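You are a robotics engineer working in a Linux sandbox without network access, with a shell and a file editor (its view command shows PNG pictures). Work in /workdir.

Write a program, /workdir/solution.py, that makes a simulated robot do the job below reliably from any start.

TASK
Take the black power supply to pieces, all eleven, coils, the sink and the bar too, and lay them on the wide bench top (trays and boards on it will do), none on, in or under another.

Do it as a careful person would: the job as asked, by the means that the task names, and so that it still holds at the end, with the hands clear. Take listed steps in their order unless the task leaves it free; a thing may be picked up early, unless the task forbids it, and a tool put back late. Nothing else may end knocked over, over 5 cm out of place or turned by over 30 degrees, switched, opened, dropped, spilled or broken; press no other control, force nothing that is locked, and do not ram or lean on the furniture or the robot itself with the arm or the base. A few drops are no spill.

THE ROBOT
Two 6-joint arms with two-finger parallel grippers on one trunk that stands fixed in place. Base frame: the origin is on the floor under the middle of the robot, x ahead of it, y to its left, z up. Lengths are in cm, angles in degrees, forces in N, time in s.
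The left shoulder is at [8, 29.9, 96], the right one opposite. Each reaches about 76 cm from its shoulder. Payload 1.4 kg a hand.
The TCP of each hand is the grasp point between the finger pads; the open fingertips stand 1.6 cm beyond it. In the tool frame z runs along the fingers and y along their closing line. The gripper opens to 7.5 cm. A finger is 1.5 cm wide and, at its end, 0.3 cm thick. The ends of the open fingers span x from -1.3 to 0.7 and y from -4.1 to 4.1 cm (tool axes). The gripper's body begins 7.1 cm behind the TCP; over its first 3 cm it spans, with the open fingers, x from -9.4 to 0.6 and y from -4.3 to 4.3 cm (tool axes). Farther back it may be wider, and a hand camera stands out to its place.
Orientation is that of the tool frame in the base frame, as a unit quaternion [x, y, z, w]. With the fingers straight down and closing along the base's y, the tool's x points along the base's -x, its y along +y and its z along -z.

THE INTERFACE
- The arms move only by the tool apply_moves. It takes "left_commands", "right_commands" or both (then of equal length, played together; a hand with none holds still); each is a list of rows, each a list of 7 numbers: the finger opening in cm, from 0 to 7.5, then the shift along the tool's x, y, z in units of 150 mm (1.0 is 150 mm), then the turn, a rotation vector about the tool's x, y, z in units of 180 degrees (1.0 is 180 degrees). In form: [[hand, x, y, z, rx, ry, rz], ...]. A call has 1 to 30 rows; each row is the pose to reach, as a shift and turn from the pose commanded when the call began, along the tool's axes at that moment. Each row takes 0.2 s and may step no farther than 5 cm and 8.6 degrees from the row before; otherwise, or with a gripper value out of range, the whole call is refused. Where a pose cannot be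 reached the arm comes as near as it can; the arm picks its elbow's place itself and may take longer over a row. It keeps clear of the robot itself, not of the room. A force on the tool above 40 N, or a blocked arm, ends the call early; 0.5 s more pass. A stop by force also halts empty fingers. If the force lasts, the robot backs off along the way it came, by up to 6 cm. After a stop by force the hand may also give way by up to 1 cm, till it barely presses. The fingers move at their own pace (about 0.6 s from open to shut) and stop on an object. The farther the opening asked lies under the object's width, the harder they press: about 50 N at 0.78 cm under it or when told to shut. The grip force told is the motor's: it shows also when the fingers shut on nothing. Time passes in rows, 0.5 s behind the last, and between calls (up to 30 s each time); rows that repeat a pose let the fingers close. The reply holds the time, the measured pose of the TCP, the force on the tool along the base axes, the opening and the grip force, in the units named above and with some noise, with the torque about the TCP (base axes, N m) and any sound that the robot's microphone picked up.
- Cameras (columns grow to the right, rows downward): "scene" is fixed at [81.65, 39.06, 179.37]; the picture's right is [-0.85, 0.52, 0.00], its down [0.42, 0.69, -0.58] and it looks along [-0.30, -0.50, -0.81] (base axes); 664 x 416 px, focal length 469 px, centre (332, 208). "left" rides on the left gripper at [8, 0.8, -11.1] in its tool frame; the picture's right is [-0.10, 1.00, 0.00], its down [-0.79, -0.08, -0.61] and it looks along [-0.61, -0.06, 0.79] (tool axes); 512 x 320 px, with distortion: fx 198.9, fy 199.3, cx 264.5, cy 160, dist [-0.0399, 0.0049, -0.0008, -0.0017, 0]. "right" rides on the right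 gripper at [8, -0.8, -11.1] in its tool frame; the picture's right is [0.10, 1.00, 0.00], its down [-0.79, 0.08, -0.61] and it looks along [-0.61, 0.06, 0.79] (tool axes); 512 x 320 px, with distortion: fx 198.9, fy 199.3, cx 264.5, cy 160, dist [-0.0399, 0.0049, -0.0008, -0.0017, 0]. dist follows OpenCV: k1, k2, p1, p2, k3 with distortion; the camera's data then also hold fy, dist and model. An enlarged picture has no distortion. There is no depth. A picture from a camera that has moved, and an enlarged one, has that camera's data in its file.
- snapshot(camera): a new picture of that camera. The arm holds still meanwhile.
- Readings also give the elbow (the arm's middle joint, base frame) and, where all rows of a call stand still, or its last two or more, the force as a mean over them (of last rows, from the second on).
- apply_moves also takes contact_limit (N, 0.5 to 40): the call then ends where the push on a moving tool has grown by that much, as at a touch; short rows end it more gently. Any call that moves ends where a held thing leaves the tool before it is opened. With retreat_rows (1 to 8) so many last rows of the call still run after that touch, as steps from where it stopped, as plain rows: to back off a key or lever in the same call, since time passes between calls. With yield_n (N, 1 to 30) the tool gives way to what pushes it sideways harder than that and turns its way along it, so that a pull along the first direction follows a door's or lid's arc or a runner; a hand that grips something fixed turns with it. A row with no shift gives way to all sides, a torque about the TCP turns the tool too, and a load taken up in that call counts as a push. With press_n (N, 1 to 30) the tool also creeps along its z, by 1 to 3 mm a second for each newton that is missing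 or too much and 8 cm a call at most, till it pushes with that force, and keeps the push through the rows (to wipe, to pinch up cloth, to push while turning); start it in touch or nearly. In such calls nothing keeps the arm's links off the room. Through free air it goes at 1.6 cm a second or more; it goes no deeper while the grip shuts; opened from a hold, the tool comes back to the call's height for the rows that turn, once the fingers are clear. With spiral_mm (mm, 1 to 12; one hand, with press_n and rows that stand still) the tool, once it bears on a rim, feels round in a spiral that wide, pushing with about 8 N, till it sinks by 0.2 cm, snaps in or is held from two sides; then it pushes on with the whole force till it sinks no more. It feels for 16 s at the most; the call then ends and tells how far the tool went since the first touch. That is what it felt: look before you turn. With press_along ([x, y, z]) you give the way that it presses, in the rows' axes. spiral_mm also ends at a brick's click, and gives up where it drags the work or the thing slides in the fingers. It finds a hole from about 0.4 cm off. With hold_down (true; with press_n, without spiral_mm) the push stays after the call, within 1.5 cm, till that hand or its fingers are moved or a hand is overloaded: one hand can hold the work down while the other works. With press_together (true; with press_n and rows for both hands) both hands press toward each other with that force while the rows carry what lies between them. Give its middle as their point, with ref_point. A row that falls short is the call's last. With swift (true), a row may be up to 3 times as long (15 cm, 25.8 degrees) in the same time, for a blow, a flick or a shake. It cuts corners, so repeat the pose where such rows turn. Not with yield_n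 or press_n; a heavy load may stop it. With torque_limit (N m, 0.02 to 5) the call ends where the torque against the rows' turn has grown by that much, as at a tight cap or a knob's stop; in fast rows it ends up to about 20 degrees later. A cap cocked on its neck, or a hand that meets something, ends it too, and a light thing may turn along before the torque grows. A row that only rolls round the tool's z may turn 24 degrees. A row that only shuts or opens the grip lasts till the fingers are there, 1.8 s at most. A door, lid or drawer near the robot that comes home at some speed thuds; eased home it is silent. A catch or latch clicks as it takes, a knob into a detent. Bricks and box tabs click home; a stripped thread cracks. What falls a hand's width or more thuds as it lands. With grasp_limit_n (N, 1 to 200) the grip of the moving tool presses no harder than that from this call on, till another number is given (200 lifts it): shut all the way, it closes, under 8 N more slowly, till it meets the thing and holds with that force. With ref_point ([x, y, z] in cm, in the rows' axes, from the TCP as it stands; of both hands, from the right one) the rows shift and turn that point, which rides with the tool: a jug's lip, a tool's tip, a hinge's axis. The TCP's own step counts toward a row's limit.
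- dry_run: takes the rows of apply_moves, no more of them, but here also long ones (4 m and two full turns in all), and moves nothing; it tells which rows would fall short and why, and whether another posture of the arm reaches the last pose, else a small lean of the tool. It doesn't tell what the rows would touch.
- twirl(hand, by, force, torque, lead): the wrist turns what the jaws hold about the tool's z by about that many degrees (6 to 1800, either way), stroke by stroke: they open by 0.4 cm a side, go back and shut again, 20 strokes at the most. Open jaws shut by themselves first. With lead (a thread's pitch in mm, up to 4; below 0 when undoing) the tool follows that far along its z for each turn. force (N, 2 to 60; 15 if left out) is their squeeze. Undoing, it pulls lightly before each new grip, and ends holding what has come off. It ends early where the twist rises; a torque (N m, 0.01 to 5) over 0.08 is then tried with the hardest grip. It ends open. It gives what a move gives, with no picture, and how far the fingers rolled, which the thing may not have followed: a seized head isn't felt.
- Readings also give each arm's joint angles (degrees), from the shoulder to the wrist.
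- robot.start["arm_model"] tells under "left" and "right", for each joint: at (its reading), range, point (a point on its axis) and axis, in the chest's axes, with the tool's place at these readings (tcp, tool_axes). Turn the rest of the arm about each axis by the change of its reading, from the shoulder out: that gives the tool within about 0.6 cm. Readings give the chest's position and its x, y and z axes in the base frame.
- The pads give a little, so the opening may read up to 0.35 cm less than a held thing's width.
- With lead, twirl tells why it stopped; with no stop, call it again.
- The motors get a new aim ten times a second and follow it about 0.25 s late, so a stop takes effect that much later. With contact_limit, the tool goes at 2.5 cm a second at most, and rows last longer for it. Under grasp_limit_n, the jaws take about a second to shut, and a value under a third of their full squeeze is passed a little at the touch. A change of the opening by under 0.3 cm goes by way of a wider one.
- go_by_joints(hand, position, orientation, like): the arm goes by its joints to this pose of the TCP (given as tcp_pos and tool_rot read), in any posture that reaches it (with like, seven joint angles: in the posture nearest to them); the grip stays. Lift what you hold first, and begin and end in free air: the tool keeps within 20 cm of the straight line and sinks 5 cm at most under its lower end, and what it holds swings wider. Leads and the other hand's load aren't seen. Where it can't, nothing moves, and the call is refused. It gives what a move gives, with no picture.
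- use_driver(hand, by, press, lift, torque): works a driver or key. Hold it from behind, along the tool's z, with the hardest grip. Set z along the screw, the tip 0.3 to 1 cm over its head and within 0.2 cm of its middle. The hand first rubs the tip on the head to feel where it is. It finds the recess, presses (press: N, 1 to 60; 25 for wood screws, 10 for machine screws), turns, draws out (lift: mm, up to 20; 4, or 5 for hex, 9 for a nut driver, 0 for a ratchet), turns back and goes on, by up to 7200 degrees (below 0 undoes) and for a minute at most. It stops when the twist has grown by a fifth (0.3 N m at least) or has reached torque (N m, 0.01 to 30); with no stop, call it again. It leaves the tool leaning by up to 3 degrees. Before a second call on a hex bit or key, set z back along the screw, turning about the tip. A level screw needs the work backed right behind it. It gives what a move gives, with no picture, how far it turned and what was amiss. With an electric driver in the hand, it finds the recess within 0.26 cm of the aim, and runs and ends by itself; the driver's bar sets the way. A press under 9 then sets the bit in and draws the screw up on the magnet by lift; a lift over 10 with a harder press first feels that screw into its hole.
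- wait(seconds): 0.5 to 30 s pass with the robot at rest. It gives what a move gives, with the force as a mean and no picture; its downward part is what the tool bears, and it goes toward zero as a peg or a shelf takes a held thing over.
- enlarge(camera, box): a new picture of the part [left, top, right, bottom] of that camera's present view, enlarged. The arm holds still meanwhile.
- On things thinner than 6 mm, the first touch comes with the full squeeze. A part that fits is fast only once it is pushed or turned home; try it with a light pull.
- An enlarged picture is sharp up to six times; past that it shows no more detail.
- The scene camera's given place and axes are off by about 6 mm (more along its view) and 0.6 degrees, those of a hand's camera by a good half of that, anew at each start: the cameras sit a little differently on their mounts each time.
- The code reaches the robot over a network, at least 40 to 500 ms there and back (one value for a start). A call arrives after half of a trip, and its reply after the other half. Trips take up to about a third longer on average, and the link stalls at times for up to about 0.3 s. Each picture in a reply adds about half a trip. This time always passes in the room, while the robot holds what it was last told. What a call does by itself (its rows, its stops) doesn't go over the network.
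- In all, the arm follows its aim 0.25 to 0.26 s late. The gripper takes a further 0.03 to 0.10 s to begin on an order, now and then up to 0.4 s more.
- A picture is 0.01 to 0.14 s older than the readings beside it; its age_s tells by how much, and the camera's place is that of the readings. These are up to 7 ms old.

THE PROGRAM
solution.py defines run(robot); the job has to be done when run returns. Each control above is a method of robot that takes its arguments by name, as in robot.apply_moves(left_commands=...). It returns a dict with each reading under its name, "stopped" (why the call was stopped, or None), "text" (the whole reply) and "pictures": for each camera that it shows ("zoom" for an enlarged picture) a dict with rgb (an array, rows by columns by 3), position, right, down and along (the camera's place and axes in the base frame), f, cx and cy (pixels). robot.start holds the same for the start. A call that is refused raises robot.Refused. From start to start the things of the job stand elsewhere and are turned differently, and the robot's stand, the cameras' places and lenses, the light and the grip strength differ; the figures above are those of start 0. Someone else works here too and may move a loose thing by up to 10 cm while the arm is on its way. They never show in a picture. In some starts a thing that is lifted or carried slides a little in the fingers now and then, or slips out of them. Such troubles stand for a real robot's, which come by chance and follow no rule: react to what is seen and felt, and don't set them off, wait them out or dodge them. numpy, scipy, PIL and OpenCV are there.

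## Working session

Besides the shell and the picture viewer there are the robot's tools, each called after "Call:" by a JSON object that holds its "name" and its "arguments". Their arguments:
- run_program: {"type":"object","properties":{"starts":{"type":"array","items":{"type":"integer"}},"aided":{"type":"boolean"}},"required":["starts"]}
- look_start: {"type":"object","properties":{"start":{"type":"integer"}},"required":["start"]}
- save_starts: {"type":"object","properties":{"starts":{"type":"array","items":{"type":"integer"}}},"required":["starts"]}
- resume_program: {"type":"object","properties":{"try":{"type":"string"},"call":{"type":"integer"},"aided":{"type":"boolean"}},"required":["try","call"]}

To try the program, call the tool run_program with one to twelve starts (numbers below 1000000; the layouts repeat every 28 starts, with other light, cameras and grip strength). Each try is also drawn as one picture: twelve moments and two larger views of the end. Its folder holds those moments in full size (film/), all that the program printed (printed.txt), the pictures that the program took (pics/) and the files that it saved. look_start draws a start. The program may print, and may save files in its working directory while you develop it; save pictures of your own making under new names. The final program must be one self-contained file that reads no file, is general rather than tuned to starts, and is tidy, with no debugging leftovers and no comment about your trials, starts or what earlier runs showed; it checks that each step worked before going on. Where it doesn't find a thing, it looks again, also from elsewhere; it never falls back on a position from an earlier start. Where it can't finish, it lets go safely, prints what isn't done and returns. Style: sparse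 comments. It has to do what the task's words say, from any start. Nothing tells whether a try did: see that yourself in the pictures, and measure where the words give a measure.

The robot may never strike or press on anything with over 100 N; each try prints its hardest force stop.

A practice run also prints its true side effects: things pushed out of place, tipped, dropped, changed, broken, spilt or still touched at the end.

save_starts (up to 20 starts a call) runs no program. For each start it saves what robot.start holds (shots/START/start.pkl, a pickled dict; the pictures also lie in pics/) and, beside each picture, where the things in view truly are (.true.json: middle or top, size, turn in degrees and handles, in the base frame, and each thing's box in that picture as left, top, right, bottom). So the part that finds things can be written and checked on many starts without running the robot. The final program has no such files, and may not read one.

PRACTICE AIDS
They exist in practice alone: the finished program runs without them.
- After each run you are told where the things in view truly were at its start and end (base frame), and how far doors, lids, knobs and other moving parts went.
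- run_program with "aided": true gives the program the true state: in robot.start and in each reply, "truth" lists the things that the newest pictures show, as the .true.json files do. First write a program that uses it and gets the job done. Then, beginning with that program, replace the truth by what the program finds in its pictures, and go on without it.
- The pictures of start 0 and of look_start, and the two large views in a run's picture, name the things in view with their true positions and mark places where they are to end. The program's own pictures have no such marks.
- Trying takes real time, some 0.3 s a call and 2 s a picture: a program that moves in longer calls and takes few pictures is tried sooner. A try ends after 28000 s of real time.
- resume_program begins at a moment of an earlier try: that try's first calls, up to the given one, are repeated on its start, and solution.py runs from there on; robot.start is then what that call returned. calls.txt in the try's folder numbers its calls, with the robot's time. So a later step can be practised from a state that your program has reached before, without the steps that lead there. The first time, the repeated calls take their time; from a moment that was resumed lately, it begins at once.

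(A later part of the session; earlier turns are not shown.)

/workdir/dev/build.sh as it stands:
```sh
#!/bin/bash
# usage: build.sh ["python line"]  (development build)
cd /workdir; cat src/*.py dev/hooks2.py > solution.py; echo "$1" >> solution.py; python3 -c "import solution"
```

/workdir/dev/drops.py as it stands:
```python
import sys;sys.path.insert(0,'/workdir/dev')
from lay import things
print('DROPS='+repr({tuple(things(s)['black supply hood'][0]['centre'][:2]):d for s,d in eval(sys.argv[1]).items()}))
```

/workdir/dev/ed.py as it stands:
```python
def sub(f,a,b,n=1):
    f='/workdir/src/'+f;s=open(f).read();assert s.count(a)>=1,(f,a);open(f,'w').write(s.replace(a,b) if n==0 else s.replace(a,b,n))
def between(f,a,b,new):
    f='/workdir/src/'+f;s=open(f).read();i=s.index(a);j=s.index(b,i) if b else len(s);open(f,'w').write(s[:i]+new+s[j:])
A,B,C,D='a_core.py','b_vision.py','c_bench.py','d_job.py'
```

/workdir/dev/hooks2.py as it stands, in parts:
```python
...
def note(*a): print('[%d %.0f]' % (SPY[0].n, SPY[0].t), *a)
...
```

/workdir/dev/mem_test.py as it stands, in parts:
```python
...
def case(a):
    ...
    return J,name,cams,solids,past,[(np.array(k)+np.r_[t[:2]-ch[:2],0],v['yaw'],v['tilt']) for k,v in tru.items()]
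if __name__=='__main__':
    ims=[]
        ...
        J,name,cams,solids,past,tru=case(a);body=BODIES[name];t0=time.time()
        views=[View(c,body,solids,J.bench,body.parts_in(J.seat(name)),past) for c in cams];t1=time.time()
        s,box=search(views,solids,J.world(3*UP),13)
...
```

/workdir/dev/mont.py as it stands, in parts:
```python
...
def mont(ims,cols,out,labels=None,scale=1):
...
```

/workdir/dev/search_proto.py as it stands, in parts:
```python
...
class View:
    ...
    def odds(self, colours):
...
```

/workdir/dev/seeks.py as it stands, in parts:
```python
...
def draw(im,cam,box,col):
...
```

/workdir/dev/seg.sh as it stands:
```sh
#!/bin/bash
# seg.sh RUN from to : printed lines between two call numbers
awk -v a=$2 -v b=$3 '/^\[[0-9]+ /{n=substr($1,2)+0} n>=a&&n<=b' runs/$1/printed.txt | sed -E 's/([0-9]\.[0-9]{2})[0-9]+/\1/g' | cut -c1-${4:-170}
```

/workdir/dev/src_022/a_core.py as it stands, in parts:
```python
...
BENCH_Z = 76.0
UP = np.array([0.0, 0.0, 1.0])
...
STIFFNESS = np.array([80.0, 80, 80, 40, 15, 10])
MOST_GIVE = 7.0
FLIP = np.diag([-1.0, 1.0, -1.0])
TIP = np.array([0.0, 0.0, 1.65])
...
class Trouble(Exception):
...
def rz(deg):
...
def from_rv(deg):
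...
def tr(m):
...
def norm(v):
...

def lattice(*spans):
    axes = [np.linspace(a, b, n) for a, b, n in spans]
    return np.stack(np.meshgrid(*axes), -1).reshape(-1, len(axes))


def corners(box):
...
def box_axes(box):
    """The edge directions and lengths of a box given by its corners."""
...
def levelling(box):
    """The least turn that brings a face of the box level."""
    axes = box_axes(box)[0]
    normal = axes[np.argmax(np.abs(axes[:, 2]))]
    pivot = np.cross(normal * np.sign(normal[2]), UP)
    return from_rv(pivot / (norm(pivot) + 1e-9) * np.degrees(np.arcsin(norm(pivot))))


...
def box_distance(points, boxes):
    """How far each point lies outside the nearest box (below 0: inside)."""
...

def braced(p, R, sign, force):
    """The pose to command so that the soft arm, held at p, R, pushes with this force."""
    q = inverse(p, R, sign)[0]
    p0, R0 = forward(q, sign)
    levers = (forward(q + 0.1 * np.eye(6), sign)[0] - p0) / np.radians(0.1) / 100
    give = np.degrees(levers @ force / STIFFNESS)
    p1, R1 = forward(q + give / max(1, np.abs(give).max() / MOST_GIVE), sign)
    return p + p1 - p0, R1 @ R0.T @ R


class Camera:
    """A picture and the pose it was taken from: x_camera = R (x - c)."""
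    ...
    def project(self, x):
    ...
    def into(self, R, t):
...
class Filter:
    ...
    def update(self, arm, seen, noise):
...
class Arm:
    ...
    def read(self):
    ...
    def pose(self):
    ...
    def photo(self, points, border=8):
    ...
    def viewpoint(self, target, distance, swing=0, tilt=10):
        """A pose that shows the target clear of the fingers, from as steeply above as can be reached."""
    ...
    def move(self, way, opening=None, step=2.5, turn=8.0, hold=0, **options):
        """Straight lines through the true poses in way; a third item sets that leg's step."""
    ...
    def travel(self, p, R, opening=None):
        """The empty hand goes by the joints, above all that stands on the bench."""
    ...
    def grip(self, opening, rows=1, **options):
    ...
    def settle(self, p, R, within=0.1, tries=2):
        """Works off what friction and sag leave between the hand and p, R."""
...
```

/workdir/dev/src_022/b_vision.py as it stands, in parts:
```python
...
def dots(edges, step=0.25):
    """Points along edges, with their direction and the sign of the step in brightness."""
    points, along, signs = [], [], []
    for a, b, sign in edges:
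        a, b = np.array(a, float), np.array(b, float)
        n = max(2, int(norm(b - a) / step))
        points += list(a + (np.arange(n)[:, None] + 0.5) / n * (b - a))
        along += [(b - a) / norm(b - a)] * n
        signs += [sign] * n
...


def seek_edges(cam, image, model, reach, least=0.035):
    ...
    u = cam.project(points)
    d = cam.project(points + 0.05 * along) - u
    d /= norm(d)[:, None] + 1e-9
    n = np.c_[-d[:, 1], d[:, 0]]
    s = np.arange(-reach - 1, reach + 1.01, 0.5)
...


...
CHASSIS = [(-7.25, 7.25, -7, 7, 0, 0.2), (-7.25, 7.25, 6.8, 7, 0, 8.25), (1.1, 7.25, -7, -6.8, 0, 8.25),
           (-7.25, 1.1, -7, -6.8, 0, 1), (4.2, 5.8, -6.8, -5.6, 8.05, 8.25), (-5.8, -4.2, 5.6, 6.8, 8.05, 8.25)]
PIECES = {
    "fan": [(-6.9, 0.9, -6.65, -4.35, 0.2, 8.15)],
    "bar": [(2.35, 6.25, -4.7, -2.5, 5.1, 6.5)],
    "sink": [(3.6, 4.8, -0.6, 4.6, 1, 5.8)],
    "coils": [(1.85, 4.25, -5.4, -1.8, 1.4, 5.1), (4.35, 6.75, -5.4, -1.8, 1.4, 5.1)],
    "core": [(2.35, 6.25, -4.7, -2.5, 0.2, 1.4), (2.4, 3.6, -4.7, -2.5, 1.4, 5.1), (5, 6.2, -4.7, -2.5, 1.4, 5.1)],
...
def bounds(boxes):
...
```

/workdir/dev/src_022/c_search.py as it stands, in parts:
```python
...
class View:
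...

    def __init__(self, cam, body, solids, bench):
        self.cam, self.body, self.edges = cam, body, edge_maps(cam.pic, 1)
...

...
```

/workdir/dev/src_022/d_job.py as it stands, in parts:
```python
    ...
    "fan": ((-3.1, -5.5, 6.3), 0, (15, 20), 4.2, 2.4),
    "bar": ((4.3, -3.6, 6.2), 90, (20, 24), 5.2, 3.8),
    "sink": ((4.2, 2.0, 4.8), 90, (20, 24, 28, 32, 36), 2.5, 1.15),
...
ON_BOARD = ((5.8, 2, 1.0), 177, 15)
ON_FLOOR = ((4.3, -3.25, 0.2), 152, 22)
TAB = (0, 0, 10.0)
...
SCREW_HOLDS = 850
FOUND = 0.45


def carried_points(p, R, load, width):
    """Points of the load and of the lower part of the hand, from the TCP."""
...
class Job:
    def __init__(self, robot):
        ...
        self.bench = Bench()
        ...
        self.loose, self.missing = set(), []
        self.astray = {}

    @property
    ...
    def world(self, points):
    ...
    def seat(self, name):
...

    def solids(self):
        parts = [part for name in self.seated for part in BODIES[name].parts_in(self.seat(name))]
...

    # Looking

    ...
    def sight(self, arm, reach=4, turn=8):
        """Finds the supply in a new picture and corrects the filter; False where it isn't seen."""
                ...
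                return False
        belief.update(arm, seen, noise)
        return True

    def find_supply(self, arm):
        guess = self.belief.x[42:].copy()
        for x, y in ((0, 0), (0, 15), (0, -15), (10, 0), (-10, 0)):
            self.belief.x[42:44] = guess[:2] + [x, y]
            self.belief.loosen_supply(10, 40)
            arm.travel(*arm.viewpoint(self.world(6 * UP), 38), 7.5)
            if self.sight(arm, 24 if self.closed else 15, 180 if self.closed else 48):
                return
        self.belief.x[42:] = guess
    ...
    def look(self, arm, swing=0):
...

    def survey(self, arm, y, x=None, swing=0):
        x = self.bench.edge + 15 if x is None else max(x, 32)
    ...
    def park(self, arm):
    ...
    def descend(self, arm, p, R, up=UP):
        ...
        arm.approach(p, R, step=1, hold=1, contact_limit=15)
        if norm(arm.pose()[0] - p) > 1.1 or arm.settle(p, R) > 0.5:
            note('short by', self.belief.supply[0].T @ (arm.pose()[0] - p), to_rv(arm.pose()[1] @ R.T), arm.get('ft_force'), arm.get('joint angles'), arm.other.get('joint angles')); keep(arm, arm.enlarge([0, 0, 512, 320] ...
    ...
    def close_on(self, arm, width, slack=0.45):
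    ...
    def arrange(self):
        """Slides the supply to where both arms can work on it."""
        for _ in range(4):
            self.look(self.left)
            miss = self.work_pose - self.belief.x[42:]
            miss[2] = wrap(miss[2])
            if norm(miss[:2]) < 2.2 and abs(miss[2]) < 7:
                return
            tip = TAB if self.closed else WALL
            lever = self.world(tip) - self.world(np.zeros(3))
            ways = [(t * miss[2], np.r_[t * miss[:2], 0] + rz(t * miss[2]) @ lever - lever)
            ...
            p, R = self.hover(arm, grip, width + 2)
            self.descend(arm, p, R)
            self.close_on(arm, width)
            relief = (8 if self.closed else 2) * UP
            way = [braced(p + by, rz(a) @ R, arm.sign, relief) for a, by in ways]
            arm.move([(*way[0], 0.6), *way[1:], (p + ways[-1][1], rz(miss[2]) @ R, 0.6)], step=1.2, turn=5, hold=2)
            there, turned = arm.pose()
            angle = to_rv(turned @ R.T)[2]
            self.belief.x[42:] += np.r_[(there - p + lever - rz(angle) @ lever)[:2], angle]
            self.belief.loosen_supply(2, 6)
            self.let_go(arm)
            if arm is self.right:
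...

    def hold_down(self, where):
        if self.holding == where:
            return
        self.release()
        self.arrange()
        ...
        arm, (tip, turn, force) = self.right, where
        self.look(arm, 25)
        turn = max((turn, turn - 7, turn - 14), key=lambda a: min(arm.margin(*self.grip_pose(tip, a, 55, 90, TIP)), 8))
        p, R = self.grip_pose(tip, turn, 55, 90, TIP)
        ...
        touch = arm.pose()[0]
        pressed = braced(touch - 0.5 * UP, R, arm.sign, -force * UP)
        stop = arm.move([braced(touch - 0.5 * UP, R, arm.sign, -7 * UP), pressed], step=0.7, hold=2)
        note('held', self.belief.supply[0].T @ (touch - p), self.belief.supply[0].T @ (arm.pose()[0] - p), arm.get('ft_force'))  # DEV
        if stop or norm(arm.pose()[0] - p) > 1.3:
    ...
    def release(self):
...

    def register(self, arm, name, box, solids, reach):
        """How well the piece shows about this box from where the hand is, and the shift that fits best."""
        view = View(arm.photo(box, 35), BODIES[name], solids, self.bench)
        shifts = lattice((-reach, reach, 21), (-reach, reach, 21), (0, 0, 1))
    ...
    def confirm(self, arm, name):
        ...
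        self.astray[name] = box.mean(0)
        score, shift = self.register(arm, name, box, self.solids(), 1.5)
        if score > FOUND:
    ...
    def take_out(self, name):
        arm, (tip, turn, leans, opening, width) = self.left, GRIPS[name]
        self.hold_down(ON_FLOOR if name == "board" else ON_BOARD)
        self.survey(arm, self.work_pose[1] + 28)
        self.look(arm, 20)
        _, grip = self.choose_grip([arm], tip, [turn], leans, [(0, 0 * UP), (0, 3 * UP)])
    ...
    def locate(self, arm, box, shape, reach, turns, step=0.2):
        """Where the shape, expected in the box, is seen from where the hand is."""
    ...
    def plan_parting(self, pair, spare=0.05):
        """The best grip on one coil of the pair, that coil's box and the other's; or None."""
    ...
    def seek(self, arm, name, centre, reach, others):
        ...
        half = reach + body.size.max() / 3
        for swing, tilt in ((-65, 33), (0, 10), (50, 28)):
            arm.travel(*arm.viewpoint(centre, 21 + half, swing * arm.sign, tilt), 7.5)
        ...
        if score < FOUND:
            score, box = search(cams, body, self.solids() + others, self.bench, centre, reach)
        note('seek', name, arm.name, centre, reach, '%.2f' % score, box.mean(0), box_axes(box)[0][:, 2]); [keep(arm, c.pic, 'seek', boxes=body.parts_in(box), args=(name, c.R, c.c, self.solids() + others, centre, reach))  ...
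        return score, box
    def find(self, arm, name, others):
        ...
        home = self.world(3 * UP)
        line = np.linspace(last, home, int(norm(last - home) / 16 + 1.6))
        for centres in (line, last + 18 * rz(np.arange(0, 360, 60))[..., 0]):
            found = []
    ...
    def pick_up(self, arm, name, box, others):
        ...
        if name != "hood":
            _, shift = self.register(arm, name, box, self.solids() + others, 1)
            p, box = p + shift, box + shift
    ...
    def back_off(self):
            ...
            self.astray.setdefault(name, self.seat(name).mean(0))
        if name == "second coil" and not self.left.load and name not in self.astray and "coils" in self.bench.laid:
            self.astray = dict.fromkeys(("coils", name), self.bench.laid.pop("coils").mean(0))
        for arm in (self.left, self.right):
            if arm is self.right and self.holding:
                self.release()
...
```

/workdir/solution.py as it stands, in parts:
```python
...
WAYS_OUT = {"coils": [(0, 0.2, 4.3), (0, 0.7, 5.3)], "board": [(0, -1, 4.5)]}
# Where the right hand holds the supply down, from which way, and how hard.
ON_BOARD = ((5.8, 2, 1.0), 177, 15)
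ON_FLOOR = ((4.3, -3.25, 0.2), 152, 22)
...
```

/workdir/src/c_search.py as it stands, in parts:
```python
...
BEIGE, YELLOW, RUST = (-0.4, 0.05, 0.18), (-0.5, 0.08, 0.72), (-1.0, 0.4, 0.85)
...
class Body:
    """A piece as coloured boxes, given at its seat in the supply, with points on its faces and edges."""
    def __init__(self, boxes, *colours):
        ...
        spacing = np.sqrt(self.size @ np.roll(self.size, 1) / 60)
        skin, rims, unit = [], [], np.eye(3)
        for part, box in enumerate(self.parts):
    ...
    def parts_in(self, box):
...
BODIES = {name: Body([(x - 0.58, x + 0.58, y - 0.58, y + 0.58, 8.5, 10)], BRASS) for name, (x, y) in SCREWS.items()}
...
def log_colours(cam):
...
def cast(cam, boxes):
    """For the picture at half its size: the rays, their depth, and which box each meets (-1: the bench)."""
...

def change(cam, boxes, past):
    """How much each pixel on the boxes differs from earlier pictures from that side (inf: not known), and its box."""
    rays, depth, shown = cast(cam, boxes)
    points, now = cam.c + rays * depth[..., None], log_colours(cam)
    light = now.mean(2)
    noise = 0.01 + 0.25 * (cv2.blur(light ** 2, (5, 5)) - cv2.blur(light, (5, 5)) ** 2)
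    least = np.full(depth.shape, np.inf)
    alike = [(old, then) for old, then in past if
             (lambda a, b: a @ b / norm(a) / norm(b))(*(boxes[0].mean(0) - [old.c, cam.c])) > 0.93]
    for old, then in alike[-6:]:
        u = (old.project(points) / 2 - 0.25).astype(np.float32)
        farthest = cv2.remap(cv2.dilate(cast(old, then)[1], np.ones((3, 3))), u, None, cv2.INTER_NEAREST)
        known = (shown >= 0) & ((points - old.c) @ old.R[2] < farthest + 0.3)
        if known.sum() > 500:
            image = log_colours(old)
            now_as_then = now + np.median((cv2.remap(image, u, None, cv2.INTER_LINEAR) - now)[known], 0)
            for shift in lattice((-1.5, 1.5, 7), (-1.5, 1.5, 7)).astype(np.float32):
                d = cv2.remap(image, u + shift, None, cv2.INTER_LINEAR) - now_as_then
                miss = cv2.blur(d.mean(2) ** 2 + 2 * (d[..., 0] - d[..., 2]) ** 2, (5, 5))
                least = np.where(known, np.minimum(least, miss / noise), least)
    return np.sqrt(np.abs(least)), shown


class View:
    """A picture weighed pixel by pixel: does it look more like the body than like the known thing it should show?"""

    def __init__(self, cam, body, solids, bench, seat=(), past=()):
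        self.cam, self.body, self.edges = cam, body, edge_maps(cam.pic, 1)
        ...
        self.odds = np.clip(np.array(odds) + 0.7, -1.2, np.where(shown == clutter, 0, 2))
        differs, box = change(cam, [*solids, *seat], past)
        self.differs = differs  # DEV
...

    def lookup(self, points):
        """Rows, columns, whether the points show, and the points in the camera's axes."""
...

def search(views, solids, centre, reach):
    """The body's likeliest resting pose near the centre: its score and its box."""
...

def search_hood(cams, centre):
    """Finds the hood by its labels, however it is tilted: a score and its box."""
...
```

View /workdir/viz/a.png

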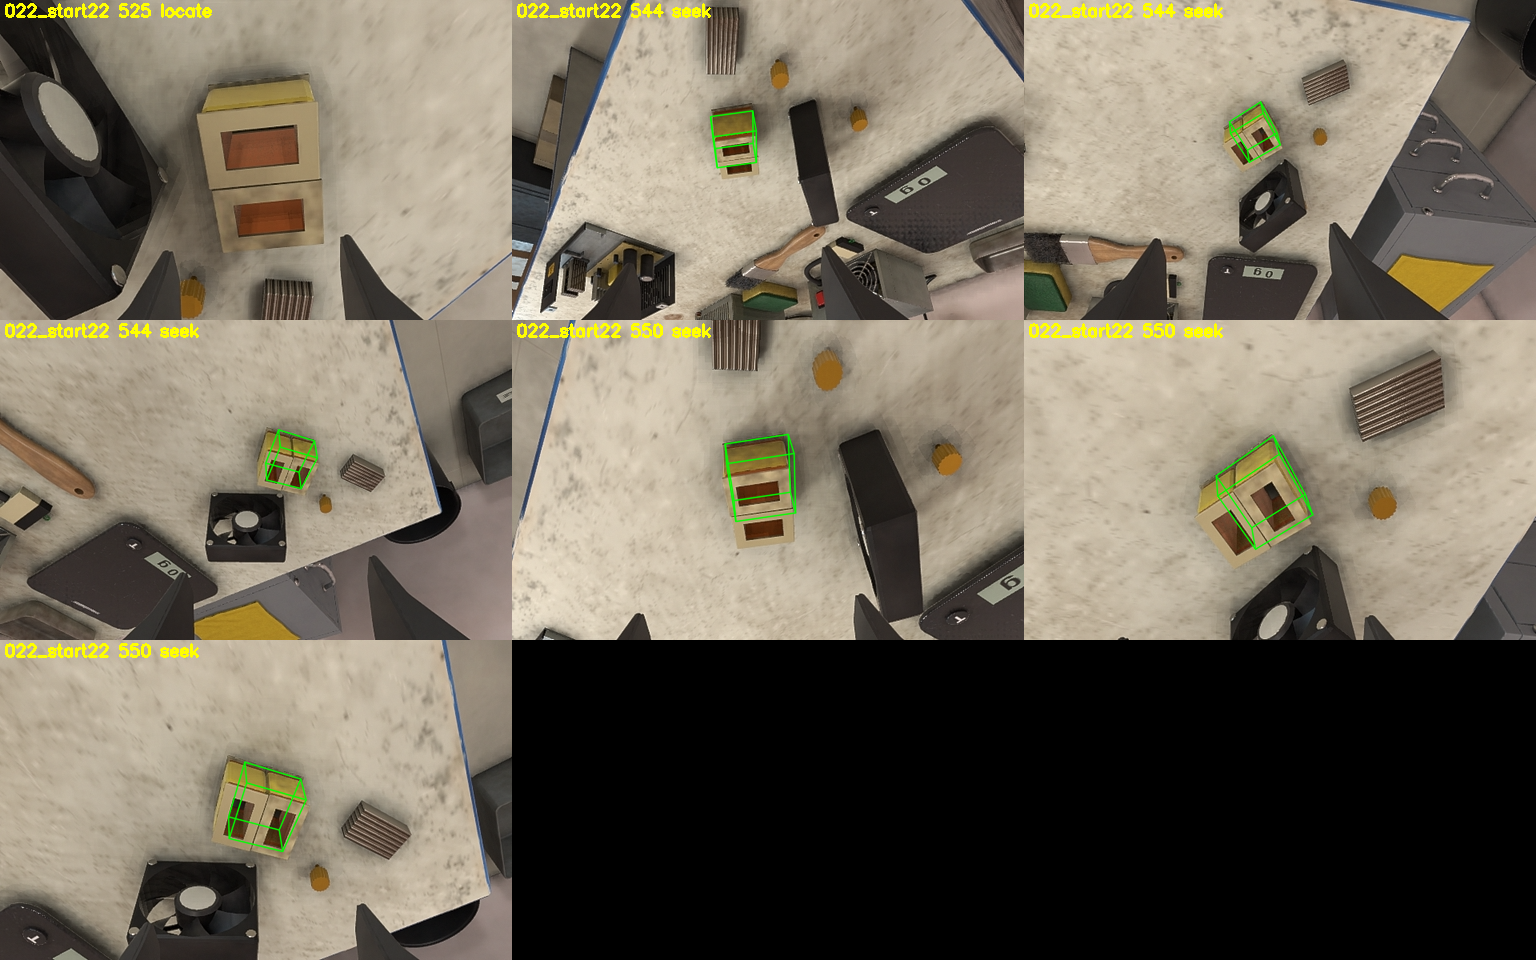

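```bash
cd /workdir && cat > /tmp/t.py <<'E'
import sys;sys.path.insert(0,'/workdir/dev')
from mem_test import *
pair=Body([bounds(PIECES['coils'])],[BEIGE,YELLOW,YELLOW,RUST]);ims=[]
for a in ('022_start22:544','022_start22:550','021_start17','021_start26'):
    if ':' in a:
        r,n=a.split(':');J=job(r,int(n));es=[e for e in log(r) if e['n']==int(n)];cams=[Camera(e['pic'],*e['args'][1:3]) for e in es];solids,centre,reach=es[0]['args'][3:];past=[]
    else:
        J,name,cams,solids,past,tru=case(a);centre,reach=J.world(3*UP),13
    for body in (BODIES['coils'],pair):
        views=[View(c,body,solids,J.bench,pair.parts_in(J.world(pair.hull+pair.seat)),past) for c in cams]
        s,box=search(views,solids,centre,reach);print(a,'%.2f'%s,box.mean(0),box_axes(box)[0][:,2])
    for v in views[:3]:
        im=v.cam.pic['rgb'][...,::-1].copy();draw(im,v.cam,box,(0,255,0));ims.append(im)
    ims.append(cv2.cvtColor(cv2.resize(((views[1].odds[0]+2)*63).astype(np.uint8),None,fx=2,fy=2),cv2.COLOR_GRAY2BGR))
mont(ims,4,'viz/a.png',None,.6)
E
python3 /tmp/t.py
```

```text
022_start22:544 1.96 [53.02 42.25 77.59] [ 1.   -0.04  0.05]
022_start22:544 1.83 [53.59 42.1  77.64] [-0.  1.  0.]
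022_start22:550 1.74 [53.15 42.61 77.06] [ 1.   -0.05  0.04]
022_start22:550 1.56 [53.38 42.03 77.72] [-0.04 -0.02  1.  ]
021_start17 1.54 [45.32  9.66 78.29] [-0.18  0.28  0.94]
021_start17 0.67 [52.23 -0.25 77.96] [ 0.11 -0.99  0.01]
021_start26 1.43 [43.52 -2.61 79.88] [ 0.98  0.14 -0.12]
021_start26 1.18 [44.21 -2.34 78.84] [0.01 0.04 1.  ]
```

View /workdir/viz/a.png

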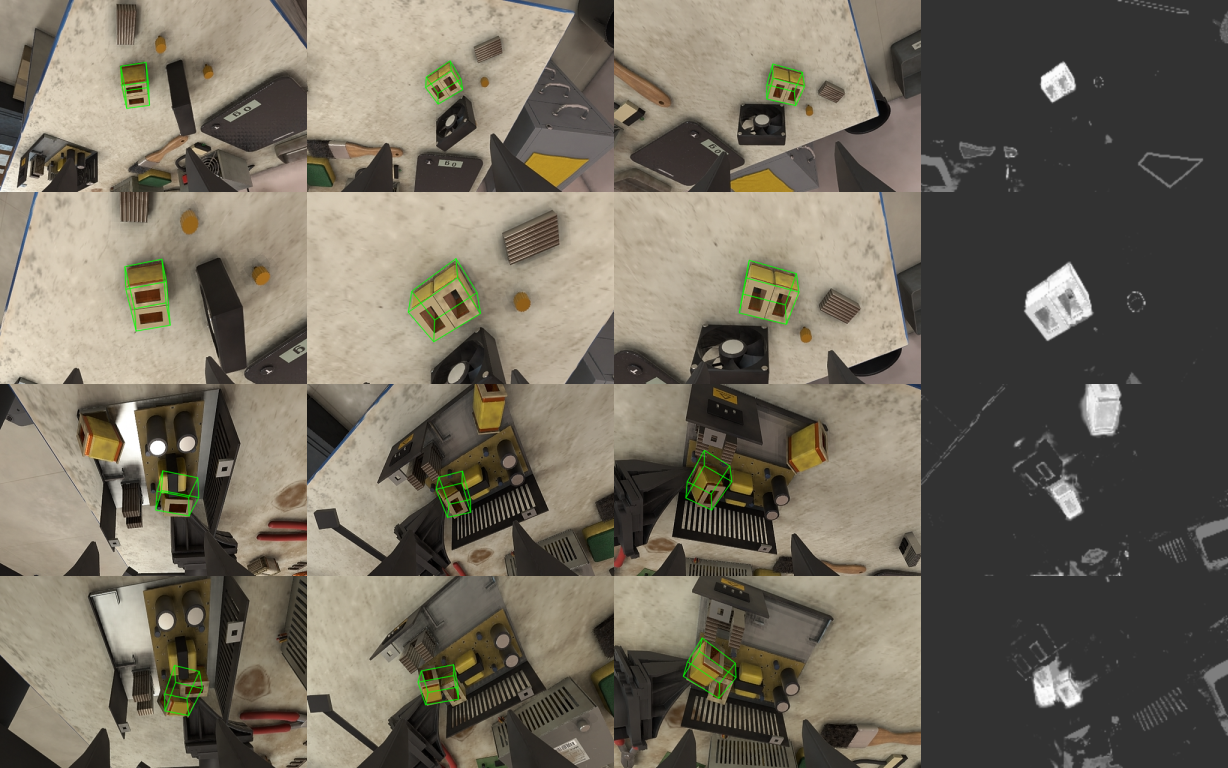

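```bash
cd /workdir && cat > /tmp/e.py <<'E'
import sys;sys.path.insert(0,'/workdir/dev')
from ed import *
E_='c_search.py'
between(E_,'def change(cam','class View:','''def change(cam, boxes, past):
    """How much each pixel on the boxes differs from earlier pictures from that side (inf: not known), and its box."""
    rays, depth, shown = cast(cam, boxes)
    points, now = cam.c + rays * depth[..., None], log_colours(cam)
    light = now.mean(2)
    noise = 0.01 + 0.25 * (cv2.blur(light ** 2, (5, 5)) - cv2.blur(light, (5, 5)) ** 2)
    least = np.full(depth.shape, np.inf)
    alike = [(old, then) for old, then in past if unit(old.c - then[0].mean(0)) @ unit(cam.c - then[0].mean(0)) > 0.93]
    for old, then in alike[:-3][:1] + alike[-3:]:
        u = (old.project(points) / 2 - 0.25).astype(np.float32)
        farthest = cv2.remap(cv2.dilate(cast(old, then)[1], np.ones((3, 3))), u, None, cv2.INTER_NEAREST)
        known = (shown >= 0) & ((points - old.c) @ old.R[2] < farthest + 0.3)
        if known.sum() > 500:
            image = log_colours(old)
            now_as_then = now + np.median((cv2.remap(image, u, None, cv2.INTER_LINEAR) - now)[known], 0)
            for shift in lattice((-1.5, 1.5, 7), (-1.5, 1.5, 7)).astype(np.float32):
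                d = cv2.remap(image, u + shift, None, cv2.INTER_LINEAR) - now_as_then
                miss = cv2.blur(d.mean(2) ** 2 + 2 * (d[..., 0] - d[..., 2]) ** 2, (5, 5))
                least = np.where(known, np.minimum(least, miss / noise), least)
    return np.sqrt(np.abs(least)), shown


''')
sub(E_,'solids, bench, seat=(), past=()):','solids, bench):')
between(E_,'        differs, box = change(','    def lookup(','''
    def compare(self, fixed, seat, past):
        """What looks as it did earlier is not the body, unless it is the body in its seat."""
        differs, box = change(self.cam, fixed + seat, past)
        self.differs = differs  # DEV
        same, other = np.clip(2 * (1.1 - differs), 0, 1), np.isfinite(differs) * np.clip(differs - 1.1, 0, 1)
        self.odds += np.where(box >= len(fixed), same * (1.5 - self.odds),
                              same * (-1.2 - self.odds) + other * (2 - self.odds) / 2)
        self.edges *= cv2.resize(cv2.erode(same * (box < len(fixed)), np.ones((3, 3))), None, fx=2, fy=2) < 0.5

''')
sub(E_,"skin, rims, unit = [], [], np.eye(3)","skin, rims, axes = [], [], np.eye(3)")
s=open('/workdir/src/'+E_).read().replace('unit[','axes[');open('/workdir/src/'+E_,'w').write(s)
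sub(A,'''def lattice(''','''def unit(v):
    return v / (norm(v)[..., None] + 1e-9)


def lattice(''')
sub(A,"from_rv(pivot / (norm(pivot) + 1e-9) * np","from_rv(unit(pivot) * np")
sub(B,'''    d = cam.project(points + 0.05 * along) - u
    d /= norm(d)[:, None] + 1e-9
''','''    d = unit(cam.project(points + 0.05 * along) - u)
''')
sub(B,"[(b - a) / norm(b - a)] * n","[unit(b - a)] * n")
between(E_,'def search(views','def search_hood','''def search(views, solids, centre, reach, twins=False):
    """The body's likeliest resting pose near the centre: its score and its box. With twins, it leaves room for another."""
    rng, body = np.random.default_rng(0), views[0].body
    span = reach + np.ceil(body.size.max() / 2)
    grid = lattice(*[(-span, span, int(4 * span) + 1)] * 2, (0, 20, 41)) + [*centre[:2], BENCH_Z]
    field = box_distance(grid, solids)
    gaps = field.reshape(int(4 * span) + 1, -1, 41).swapaxes(0, 1)

    def score(R, t, edges=True):
        # t holds the place, then a small shift for the error of each view.
        seen = [view.score(R, t[:, 0] + t[:, k], edges) - 0.4 * norm(t[:, k]) ** 2 for k, view in enumerate(views, 1)]
        points = np.vstack([body.skin, *body.parts]) @ tr(R) + t[:, :1]
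        i = np.clip(np.round((points - grid[0]) * 2).astype(int), 0, np.array(gaps.shape) - 1)
        gap = np.minimum(gaps[i[..., 0], i[..., 1], i[..., 2]], points[..., 2] - BENCH_Z).min(1)
        tilt = np.arccos(np.minimum(np.abs(R[:, 2]).max(1), 1))
        return np.mean(seen, 0) - 0.5 * np.maximum(np.abs(gap) - 0.3, 0) - 0.4 * np.minimum(tilt, 0.25)

    def together(R, t, scores):
        inner = lattice(*[(-0.375 * s, 0.375 * s, 4) for s in body.size]) @ tr(R[:, 0]) + t[:, 0, :1] - t[:, 1, :1]
        overlap = np.clip((body.size / 2 - np.abs(inner @ R[:, 1])).min(2) + 0.2, 0, 0.5).mean(1)
        return scores.max(1) + np.maximum(scores.min(1) - 8 * overlap, 0.2)

    def climb(R, t, merit, count, rounds, stride):
        best = merit(R, t)
        order = np.argsort(-best)[:count]
        R, t, best = R[order], t[order], best[order]
        spread = np.c_[[0.3 + body.size.max() / 8] + [0.5 * (stride < 0.5)] * len(views)]
        for _ in range(rounds):
            scale = stride * rng.random(R.shape[:-2] + (1,))
            S = from_rv((rng.normal(0, 30, R.shape[:-1]) * scale).reshape(-1, 3)).reshape(R.shape) @ R
            s = t + rng.normal(0, 1, t.shape) * scale[..., None] * spread
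            new = merit(S, s)
            better = new > best
            R[better], t[better], best[better] = S[better], s[better], new[better]
        return R, t

    support = np.minimum(field, grid[:, 2] - BENCH_Z)
    places = grid[(support > 0.2) & (support < body.size.max() / 2 + 0.5) & (norm((grid - centre)[:, :2]) < reach)]
    votes = 0
    for view in views:
        row, column, shows, _ = view.lookup(places)
        blur = int(np.median(body.size) * view.cam.f / norm(view.cam.c - centre) / 3) + 1
        votes += np.where(shows, cv2.blur(view.odds.max(0), (blur, blur))[row // 2, column // 2], -0.3)
    chance = np.exp(votes / (0.25 + body.size.max() / 8))
    t = np.zeros((2400, len(views) + 1, 3))
    t[:, 0] = rng.choice(places, len(t), p=chance / chance.sum())
    R = Rotation.random(len(t), rng).as_matrix()
    R[::2] = rz(rng.uniform(0, 360, len(t) // 2)) @ rng.choice(Rotation.create_group("O").as_matrix(), len(t) // 2)
    R[::4] = rz(rng.uniform(0, 360, len(t) // 4))
    for stage in ((2400, 2, 1), (600, 8, 0.7)):
        R, t = climb(R, t, lambda R, t: score(R, t, False), *stage)
    if twins:
        pairs = rng.integers(len(R), size=(40000, 2))
        pairs = pairs[np.argsort(-together(R[pairs], t[pairs], score(R, t)[pairs]))[:150]]
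        R, t = R[pairs], t[pairs]
    for stage in ((200, 24, 0.45), (60, 60, 0.25), (16, 100, 0.1)):
        R, t = climb(R, t, (lambda R, t: together(R, t, np.c_[score(R[:, 0], t[:, 0]), score(R[:, 1], t[:, 1])]))
                     if twins else score, *stage)
    R, t = (R[0], t[0]) if twins else (R, t)
    best = score(R, t)
    return best.max(), body.hull @ R[best.argmax()].T + t[best.argmax(), 0]


''')
E
python3 /tmp/e.py && dev/build.sh && python3 - <<'E'
s=open('dev/mem_test.py').read()
s=s.replace("views=[View(c,body,solids,J.bench,body.parts_in(J.seat(name)),past) for c in cams];","views=mk(J,name,cams,solids,past);")
s=s.replace("if __name__","""def mk(J,name,cams,solids,past,n=None):
    views=[View(c,BODIES[name],solids,J.bench) for c in cams]
    for v in views: v.compare(J.solids()[:len(J.solids())-len(J.bench.laid)],BODIES[name].parts_in(J.seat(name)),past)
    return views
if __name__""")
open('dev/mem_test.py','w').write(s)
E
cat > /tmp/t.py <<'E'
import sys;sys.path.insert(0,'/workdir/dev')
from mem_test import *
ims=[]
for a in ('022_start22:544','022_start22:550','021_start17','021_start26'):
    if ':' in a:
        r,n=a.split(':');J=job(r,int(n));es=[e for e in log(r) if e['n']==int(n)];cams=[Camera(e['pic'],*e['args'][1:3]) for e in es];solids,centre,reach=es[0]['args'][3:];past=[];tru=''
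    else:
        J,name,cams,solids,past,tru=case(a);centre,reach=J.world(3*UP),13
    bs=[]
    for k in (0,1):
        views=mk(J,'coils',cams,solids+bs,past);t0=time.time()
        s,box=search(views,solids+bs,centre,reach,k==0);print(a,'%.2f'%s,box.mean(0),box_axes(box)[0][:,2],'%.0fs'%(time.time()-t0),tru if k else '');bs.append(box)
    for v in views[:3]:
        im=v.cam.pic['rgb'][...,::-1].copy();draw(im,v.cam,bs[0],(0,255,0));draw(im,v.cam,bs[1],(255,0,255));u=v.cam.project(np.mean(bs,(0,1))).astype(int);u=np.clip(u,[110,90],[402,230]);ims.append(im[u[1]-90:u[1]+90,u[0]-110:u[0]+110])
mont(ims,6,'viz/a.png',None,1.2)
E
python3 /tmp/t.py
```

```text
022_start22:544 1.66 [52.67 42.99 77.83] [-0.03 -0.01  1.  ] 9s 
022_start22:544 0.73 [54.36 41.24 77.75] [-0.08 -1.    0.01] 6s 
022_start22:550 1.58 [52.61 43.08 77.69] [0.01 0.   1.  ] 9s 
022_start22:550 0.98 [54.42 41.35 77.67] [-0.02 -0.01  1.  ] 5s 
021_start17 1.42 [45.38  9.3  78.39] [-0.22  0.27  0.94] 8s 
021_start17 1.32 [52.25 -0.55 78.88] [0.39 0.04 0.92] 5s [(array([45.24,  9.68, 78.6 ]), -126.0, 76), (array([52.04, -0.52, 79.1 ]), -106.0, 157)]
021_start26 1.24 [43.31 -3.33 79.35] [ 0.05 -0.12  0.99] 9s 
021_start26 1.33 [45.97 -1.15 78.68] [ 0.01 -0.04  1.  ] 6s [(array([45.94, -1.04, 78.8 ]), -104.0, 180), (array([42.94, -2.74, 80.1 ]), -124.0, 105)]
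```

View /workdir/viz/a.png

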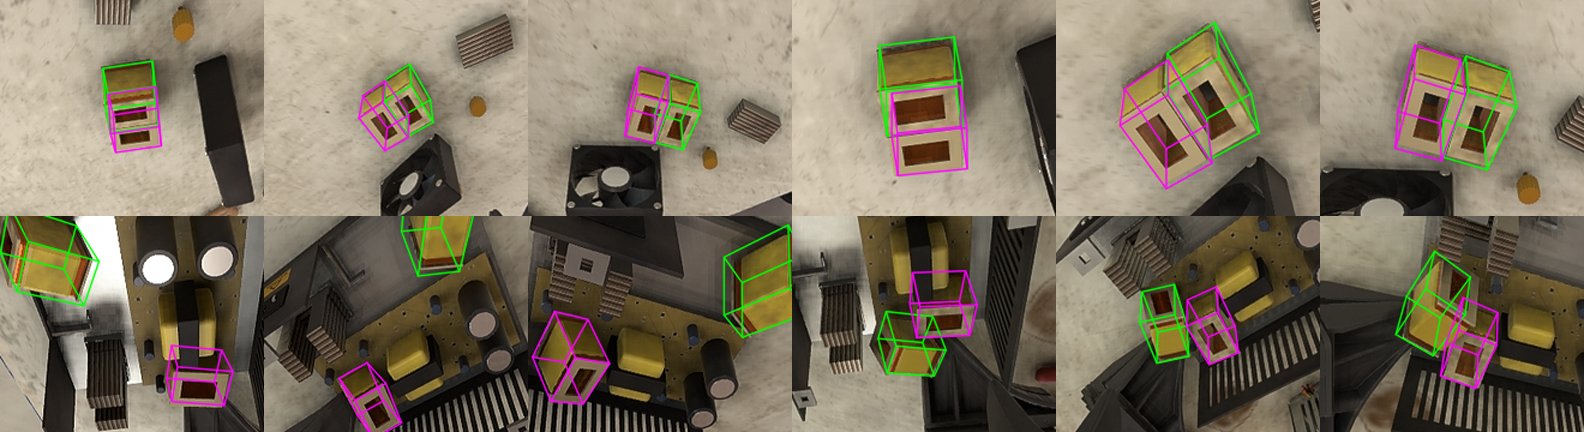

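```bash
cd /workdir && dev/seg.sh 022_start22 331 352 100 | grep sight; cat > /tmp/e.py <<'E'
import sys;sys.path.insert(0,'/workdir/dev')
from ed import *
sub(A,"MOST_GIVE = 7.0\n","")
sub(A,"def braced(p, R, sign, force):","def braced(p, R, sign, force, most_give=6.2):")
sub(A,"/ MOST_GIVE)","/ most_give)")
sub(D,"ON_FLOOR = ((4.3, -3.25, 0.2), 152, 22)","ON_FLOOR = ((4.3, -3.55, 0.2), 154, 22)")
sub(D,'"bar": ((4.3, -3.6, 6.2)','"bar": ((4.3, -3.6, 6.3)')
sub(D,"FOUND = 0.45\n","FOUND = 0.45\n# Swing and tilt of the three views that a place is searched from.\nSIDES = ((-65, 33), (50, 28), (10, 10))\n")
sub(D,"        self.astray = {}\n","        self.astray, self.past = {}, []\n")
between(D,"    def solids(self):","    # Looking",'''    def fixed(self):
        parts = [part for name in self.seated for part in BODIES[name].parts_in(self.seat(name))]
        return [self.world(corners(box)) for box in CHASSIS] + parts

    def solids(self):
        return self.fixed() + list(self.bench.laid.values())

''')
sub(D,'''        belief.update(arm, seen, noise)
        return True
''','''        belief.update(arm, seen, noise)
        if not self.closed and not self.astray:
            self.past.append((seen, [corners(box) for box in shape.boxes + shape.screens]))
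        return True

    def view(self, cam, name, others):
        view, (R, t) = View(cam, BODIES[name], self.solids() + others, self.bench), self.belief.supply
        past = [(old.into(R.T, -t @ R), [self.world(box) for box in then]) for old, then in self.past]
        view.compare(self.fixed(), BODIES[name].parts_in(self.seat(name)), past)
        return view
''')
between(D,"    def hold_down(self, where):","        self.look(arm, 25)",'''    def hold_down(self, where):
        self.park(self.left)
        arm, (tip, turn, force) = self.right, where
''')
sub(D,"turn = max((turn, turn - 7, turn - 14),","turn = max((turn, turn - 7, 163),")
between(D,"        pressed = braced(touch","        note('held'",'''        for most_give in (6.2, 5):
            way = [braced(touch - 0.5 * UP, R, arm.sign, -push * UP, most_give) for push in (7, force)]
            stop = arm.move(way, step=0.7, hold=2)
            if not stop:
                break
''')
sub(D,'''        self.hold_down(ON_FLOOR if name == "board" else ON_BOARD)
        self.survey(arm, self.work_pose[1] + 28)
''','''        where = ON_FLOOR if name == "board" else ON_BOARD
        if self.holding != where:
            self.release()
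            self.arrange()
            self.memorize(SIDES[:2])
            self.hold_down(where)
        else:
            self.memorize(SIDES[:1])
        self.survey(arm, self.work_pose[1] + 28)
''')
sub(D,'''    def survey(self''','''    def memorize(self, sides):
        """Pictures of the supply, to tell later where a piece has fallen in it."""
        for side in sides:
            self.left.travel(*self.left.viewpoint(self.world(3 * UP), 36, *side), 7.5)
            self.sight(self.left)

    def survey(self''')
sub(D,'''        self.descend(arm, p, R)
        self.close_on(arm, width)
        p, R = arm.pose()
        load = self.world(corners(bounds(PIECES[name])))
''','''        self.descend(arm, p, R)
        if name == "bar":
            arm.grip(0)
            if arm.width > width + 0.45:
                arm.grip(opening)
                arm.shift(0.4 * UP)
        self.close_on(arm, width)
        p, R = arm.pose()
        load = self.world(corners(bounds(PIECES[name])))
''')
sub(D,"arm.settle(p, R) > 0.5:","arm.settle(p, R) > 0.8:")
sub(D,'''    def register(self, arm, name, box, solids, reach):''','''    def register(self, arm, name, box, others, reach):''')
sub(D,"view = View(arm.photo(box, 35), BODIES[name], solids, self.bench)","view = self.view(arm.photo(box, 35), name, others)")
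sub(D,"self.register(arm, name, box, self.solids(), 1.5)","self.register(arm, name, box, [], 1.5)")
sub(D,"self.register(arm, name, box, self.solids() + others, 1)","self.register(arm, name, box, others, 1)")
sub(D,"for swing, tilt in ((-65, 33), (0, 10), (50, 28)):","for swing, tilt in SIDES:")
sub(D,'''            score, box = search(cams, body, self.solids() + others, self.bench, centre, reach)
''','''            twins = name == "coils" and "second coil" in self.astray and not others
            score, box = search([self.view(cam, name, others) for cam in cams], self.solids() + others, centre, reach, twins)
''')
sub(D,'''        line = np.linspace(last, home, int(norm(last - home) / 16 + 1.6))
''','''        line = np.linspace(home, last, int(norm(last - home) / 16 + 1.55))[::-1]
''')
# parting: only a failed look sends the pair astray
sub(D,'''        for _ in range(4):
            score, pair = self.locate(arm, pair, shape, 2, range(-12, 13, 4))
            if score < 0.3:
                raise Trouble("the coils are not where they were put")
            plan = self.plan_parting(pair)
            if plan is None:
                raise Trouble("the coils cannot be got at")
''','''        if norm(arm.pose()[0] - pair.mean(0)) > 15:
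            arm.travel(*arm.viewpoint(pair.mean(0), 24), 7.5)
        for _ in range(4):
            score, pair = self.locate(arm, pair, shape, 2, range(-12, 13, 4))
            plan = self.plan_parting(pair)
            if score < 0.3 or plan is None:
                self.astray = dict.fromkeys(("coils", "second coil"), self.bench.laid.pop("coils").mean(0))
                raise Trouble("the coils do not stand as they were put")
''')
between(D,'''        if name == "second coil" and not self.left.load''',"        for arm in (self.left, self.right):\n            if arm is self.right and self.holding","")
E
python3 /tmp/e.py && dev/build.sh && grep -n "def hold_down" -A36 src/d_job.py
```

```text
[334 537] sight l score 0.55 share 0.65 surprise 3.1 [-0.31  0.27 -0.03]
[337 540] sight l score 0.56 share 0.66 surprise 4.1 [ 0.18 -0.14  0.09]
[340 543] sight l score 0.55 share 0.72 surprise 5.6 [ 0.31  0.01 -0.02]
[343 554] sight l score 0.39 share 0.65 surprise 4.1 [ 0.07  0.05 -0.11]
[346 557] sight l score 0.40 share 0.56 surprise 1.6 [-0.03 -0.09 -0.04]
[349 560] sight l score 0.39 share 0.59 surprise 3.9 [ 0.09  0.2  -0.06]
273:    def hold_down(self, where):
274-        self.park(self.left)
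275-        arm, (tip, turn, force) = self.right, where
276-        self.look(arm, 25)
277-        turn = max((turn, turn - 7, 163), key=lambda a: min(arm.margin(*self.grip_pose(tip, a, 55, 90, TIP)), 8))
278-        p, R = self.grip_pose(tip, turn, 55, 90, TIP)
279-        back = rz(self.belief.x[44] + turn) @ [-5, 0, 3]
280-        arm.travel(p + back + (FREE_AIR - lowest(p + back, R)) * UP, R, 0)
281-        arm.move([(p + back, R)], step=2)
282-        self.holding = "near"
283-        if not self.sight(arm, 3) or norm(self.grip_pose(tip, turn, 55, 90, TIP)[0] - p) > 2:
284-            raise Trouble("the supply has moved")
285-        p, R = self.grip_pose(tip, turn, 55, 90, TIP)
286-        arm.move([(p + 1.4 * UP, R)], step=1.5)
287-        arm.settle(p + 1.4 * UP, R, 0.15, 3)
288-        arm.shift(-1.7 * UP, step=0.5, hold=1)
289-        touch = arm.pose()[0]
290-        for most_give in (6.2, 5):
291-            way = [braced(touch - 0.5 * UP, R, arm.sign, -push * UP, most_give) for push in (7, force)]
292-            stop = arm.move(way, step=0.7, hold=2)
293-            if not stop:
294-                break
295-        note('held', self.belief.supply[0].T @ (touch - p), self.belief.supply[0].T @ (arm.pose()[0] - p), arm.get('ft_force'))  # DEV
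296-        if stop or norm(arm.pose()[0] - p) > 1.3:
297-            raise Trouble("the supply is not held down")
298-        self.holding = where
299-
300-    def release(self):
301-        if self.holding:
302-            arm, self.holding = self.right, None
303-            p, R = arm.pose()
304-            back = -6 * R[:, 2] * [1, 1, 0] + 3 * UP
305-            arm.move([(p + 1.2 * UP, R, 1.0), (p + back, R)], step=1.5)
306-            self.park(arm)
307-
308-    def rank_spots(self, arm, p, R, load, width, known, gap, near=False):
309-        """Turns and places that would set the load (its corners, gripped at p, R) on bare bench, the best first."""
```

```bash
cd /workdir && python3 - <<'E'
import sys;sys.path.insert(0,'/workdir/dev')
from ed import *
sub(D,"ON_BOARD = ((5.8, 2, 1.0), 177, 15)","ON_BOARD = ((5.8, 2, 1.0), (177, 170, 163), 15)")
sub(D,"ON_FLOOR = ((4.3, -3.55, 0.2), 154, 22)","ON_FLOOR = ((4.3, -3.55, 0.2), (154, 160), 22)")
sub(D,"arm, (tip, turn, force) = self.right, where","arm, (tip, turns, force) = self.right, where")
sub(D,"turn = max((turn, turn - 7, 163),","turn = max(turns,")
sub(D,"from which way, and how hard","from which ways, and how hard")
E
dev/build.sh "$(python3 dev/drops.py "{18:{'far screw':8,'sink':6,'board':8},22:{'near screw':25,'bar':3,'core':12},9:{'fan':3,'coils':30,'board':25},5:{'hood':30,'sink':14,'second coil':8},2:{'far screw':3,'bar':16,'coils':7},14:{'fan':25,'sink':30,'core':4}}")"; tail -1 solution.py | cut -c1-200
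```

```text
DROPS={(53.8, 22.9): {'far screw': 8, 'sink': 6, 'board': 8}, (52.6, 10.7): {'near screw': 25, 'bar': 3, 'core': 12}, (52.4, 22.4): {'fan': 3, 'coils': 30, 'board': 25}, (40.2, 12.9): {'hood': 30, 'si
```

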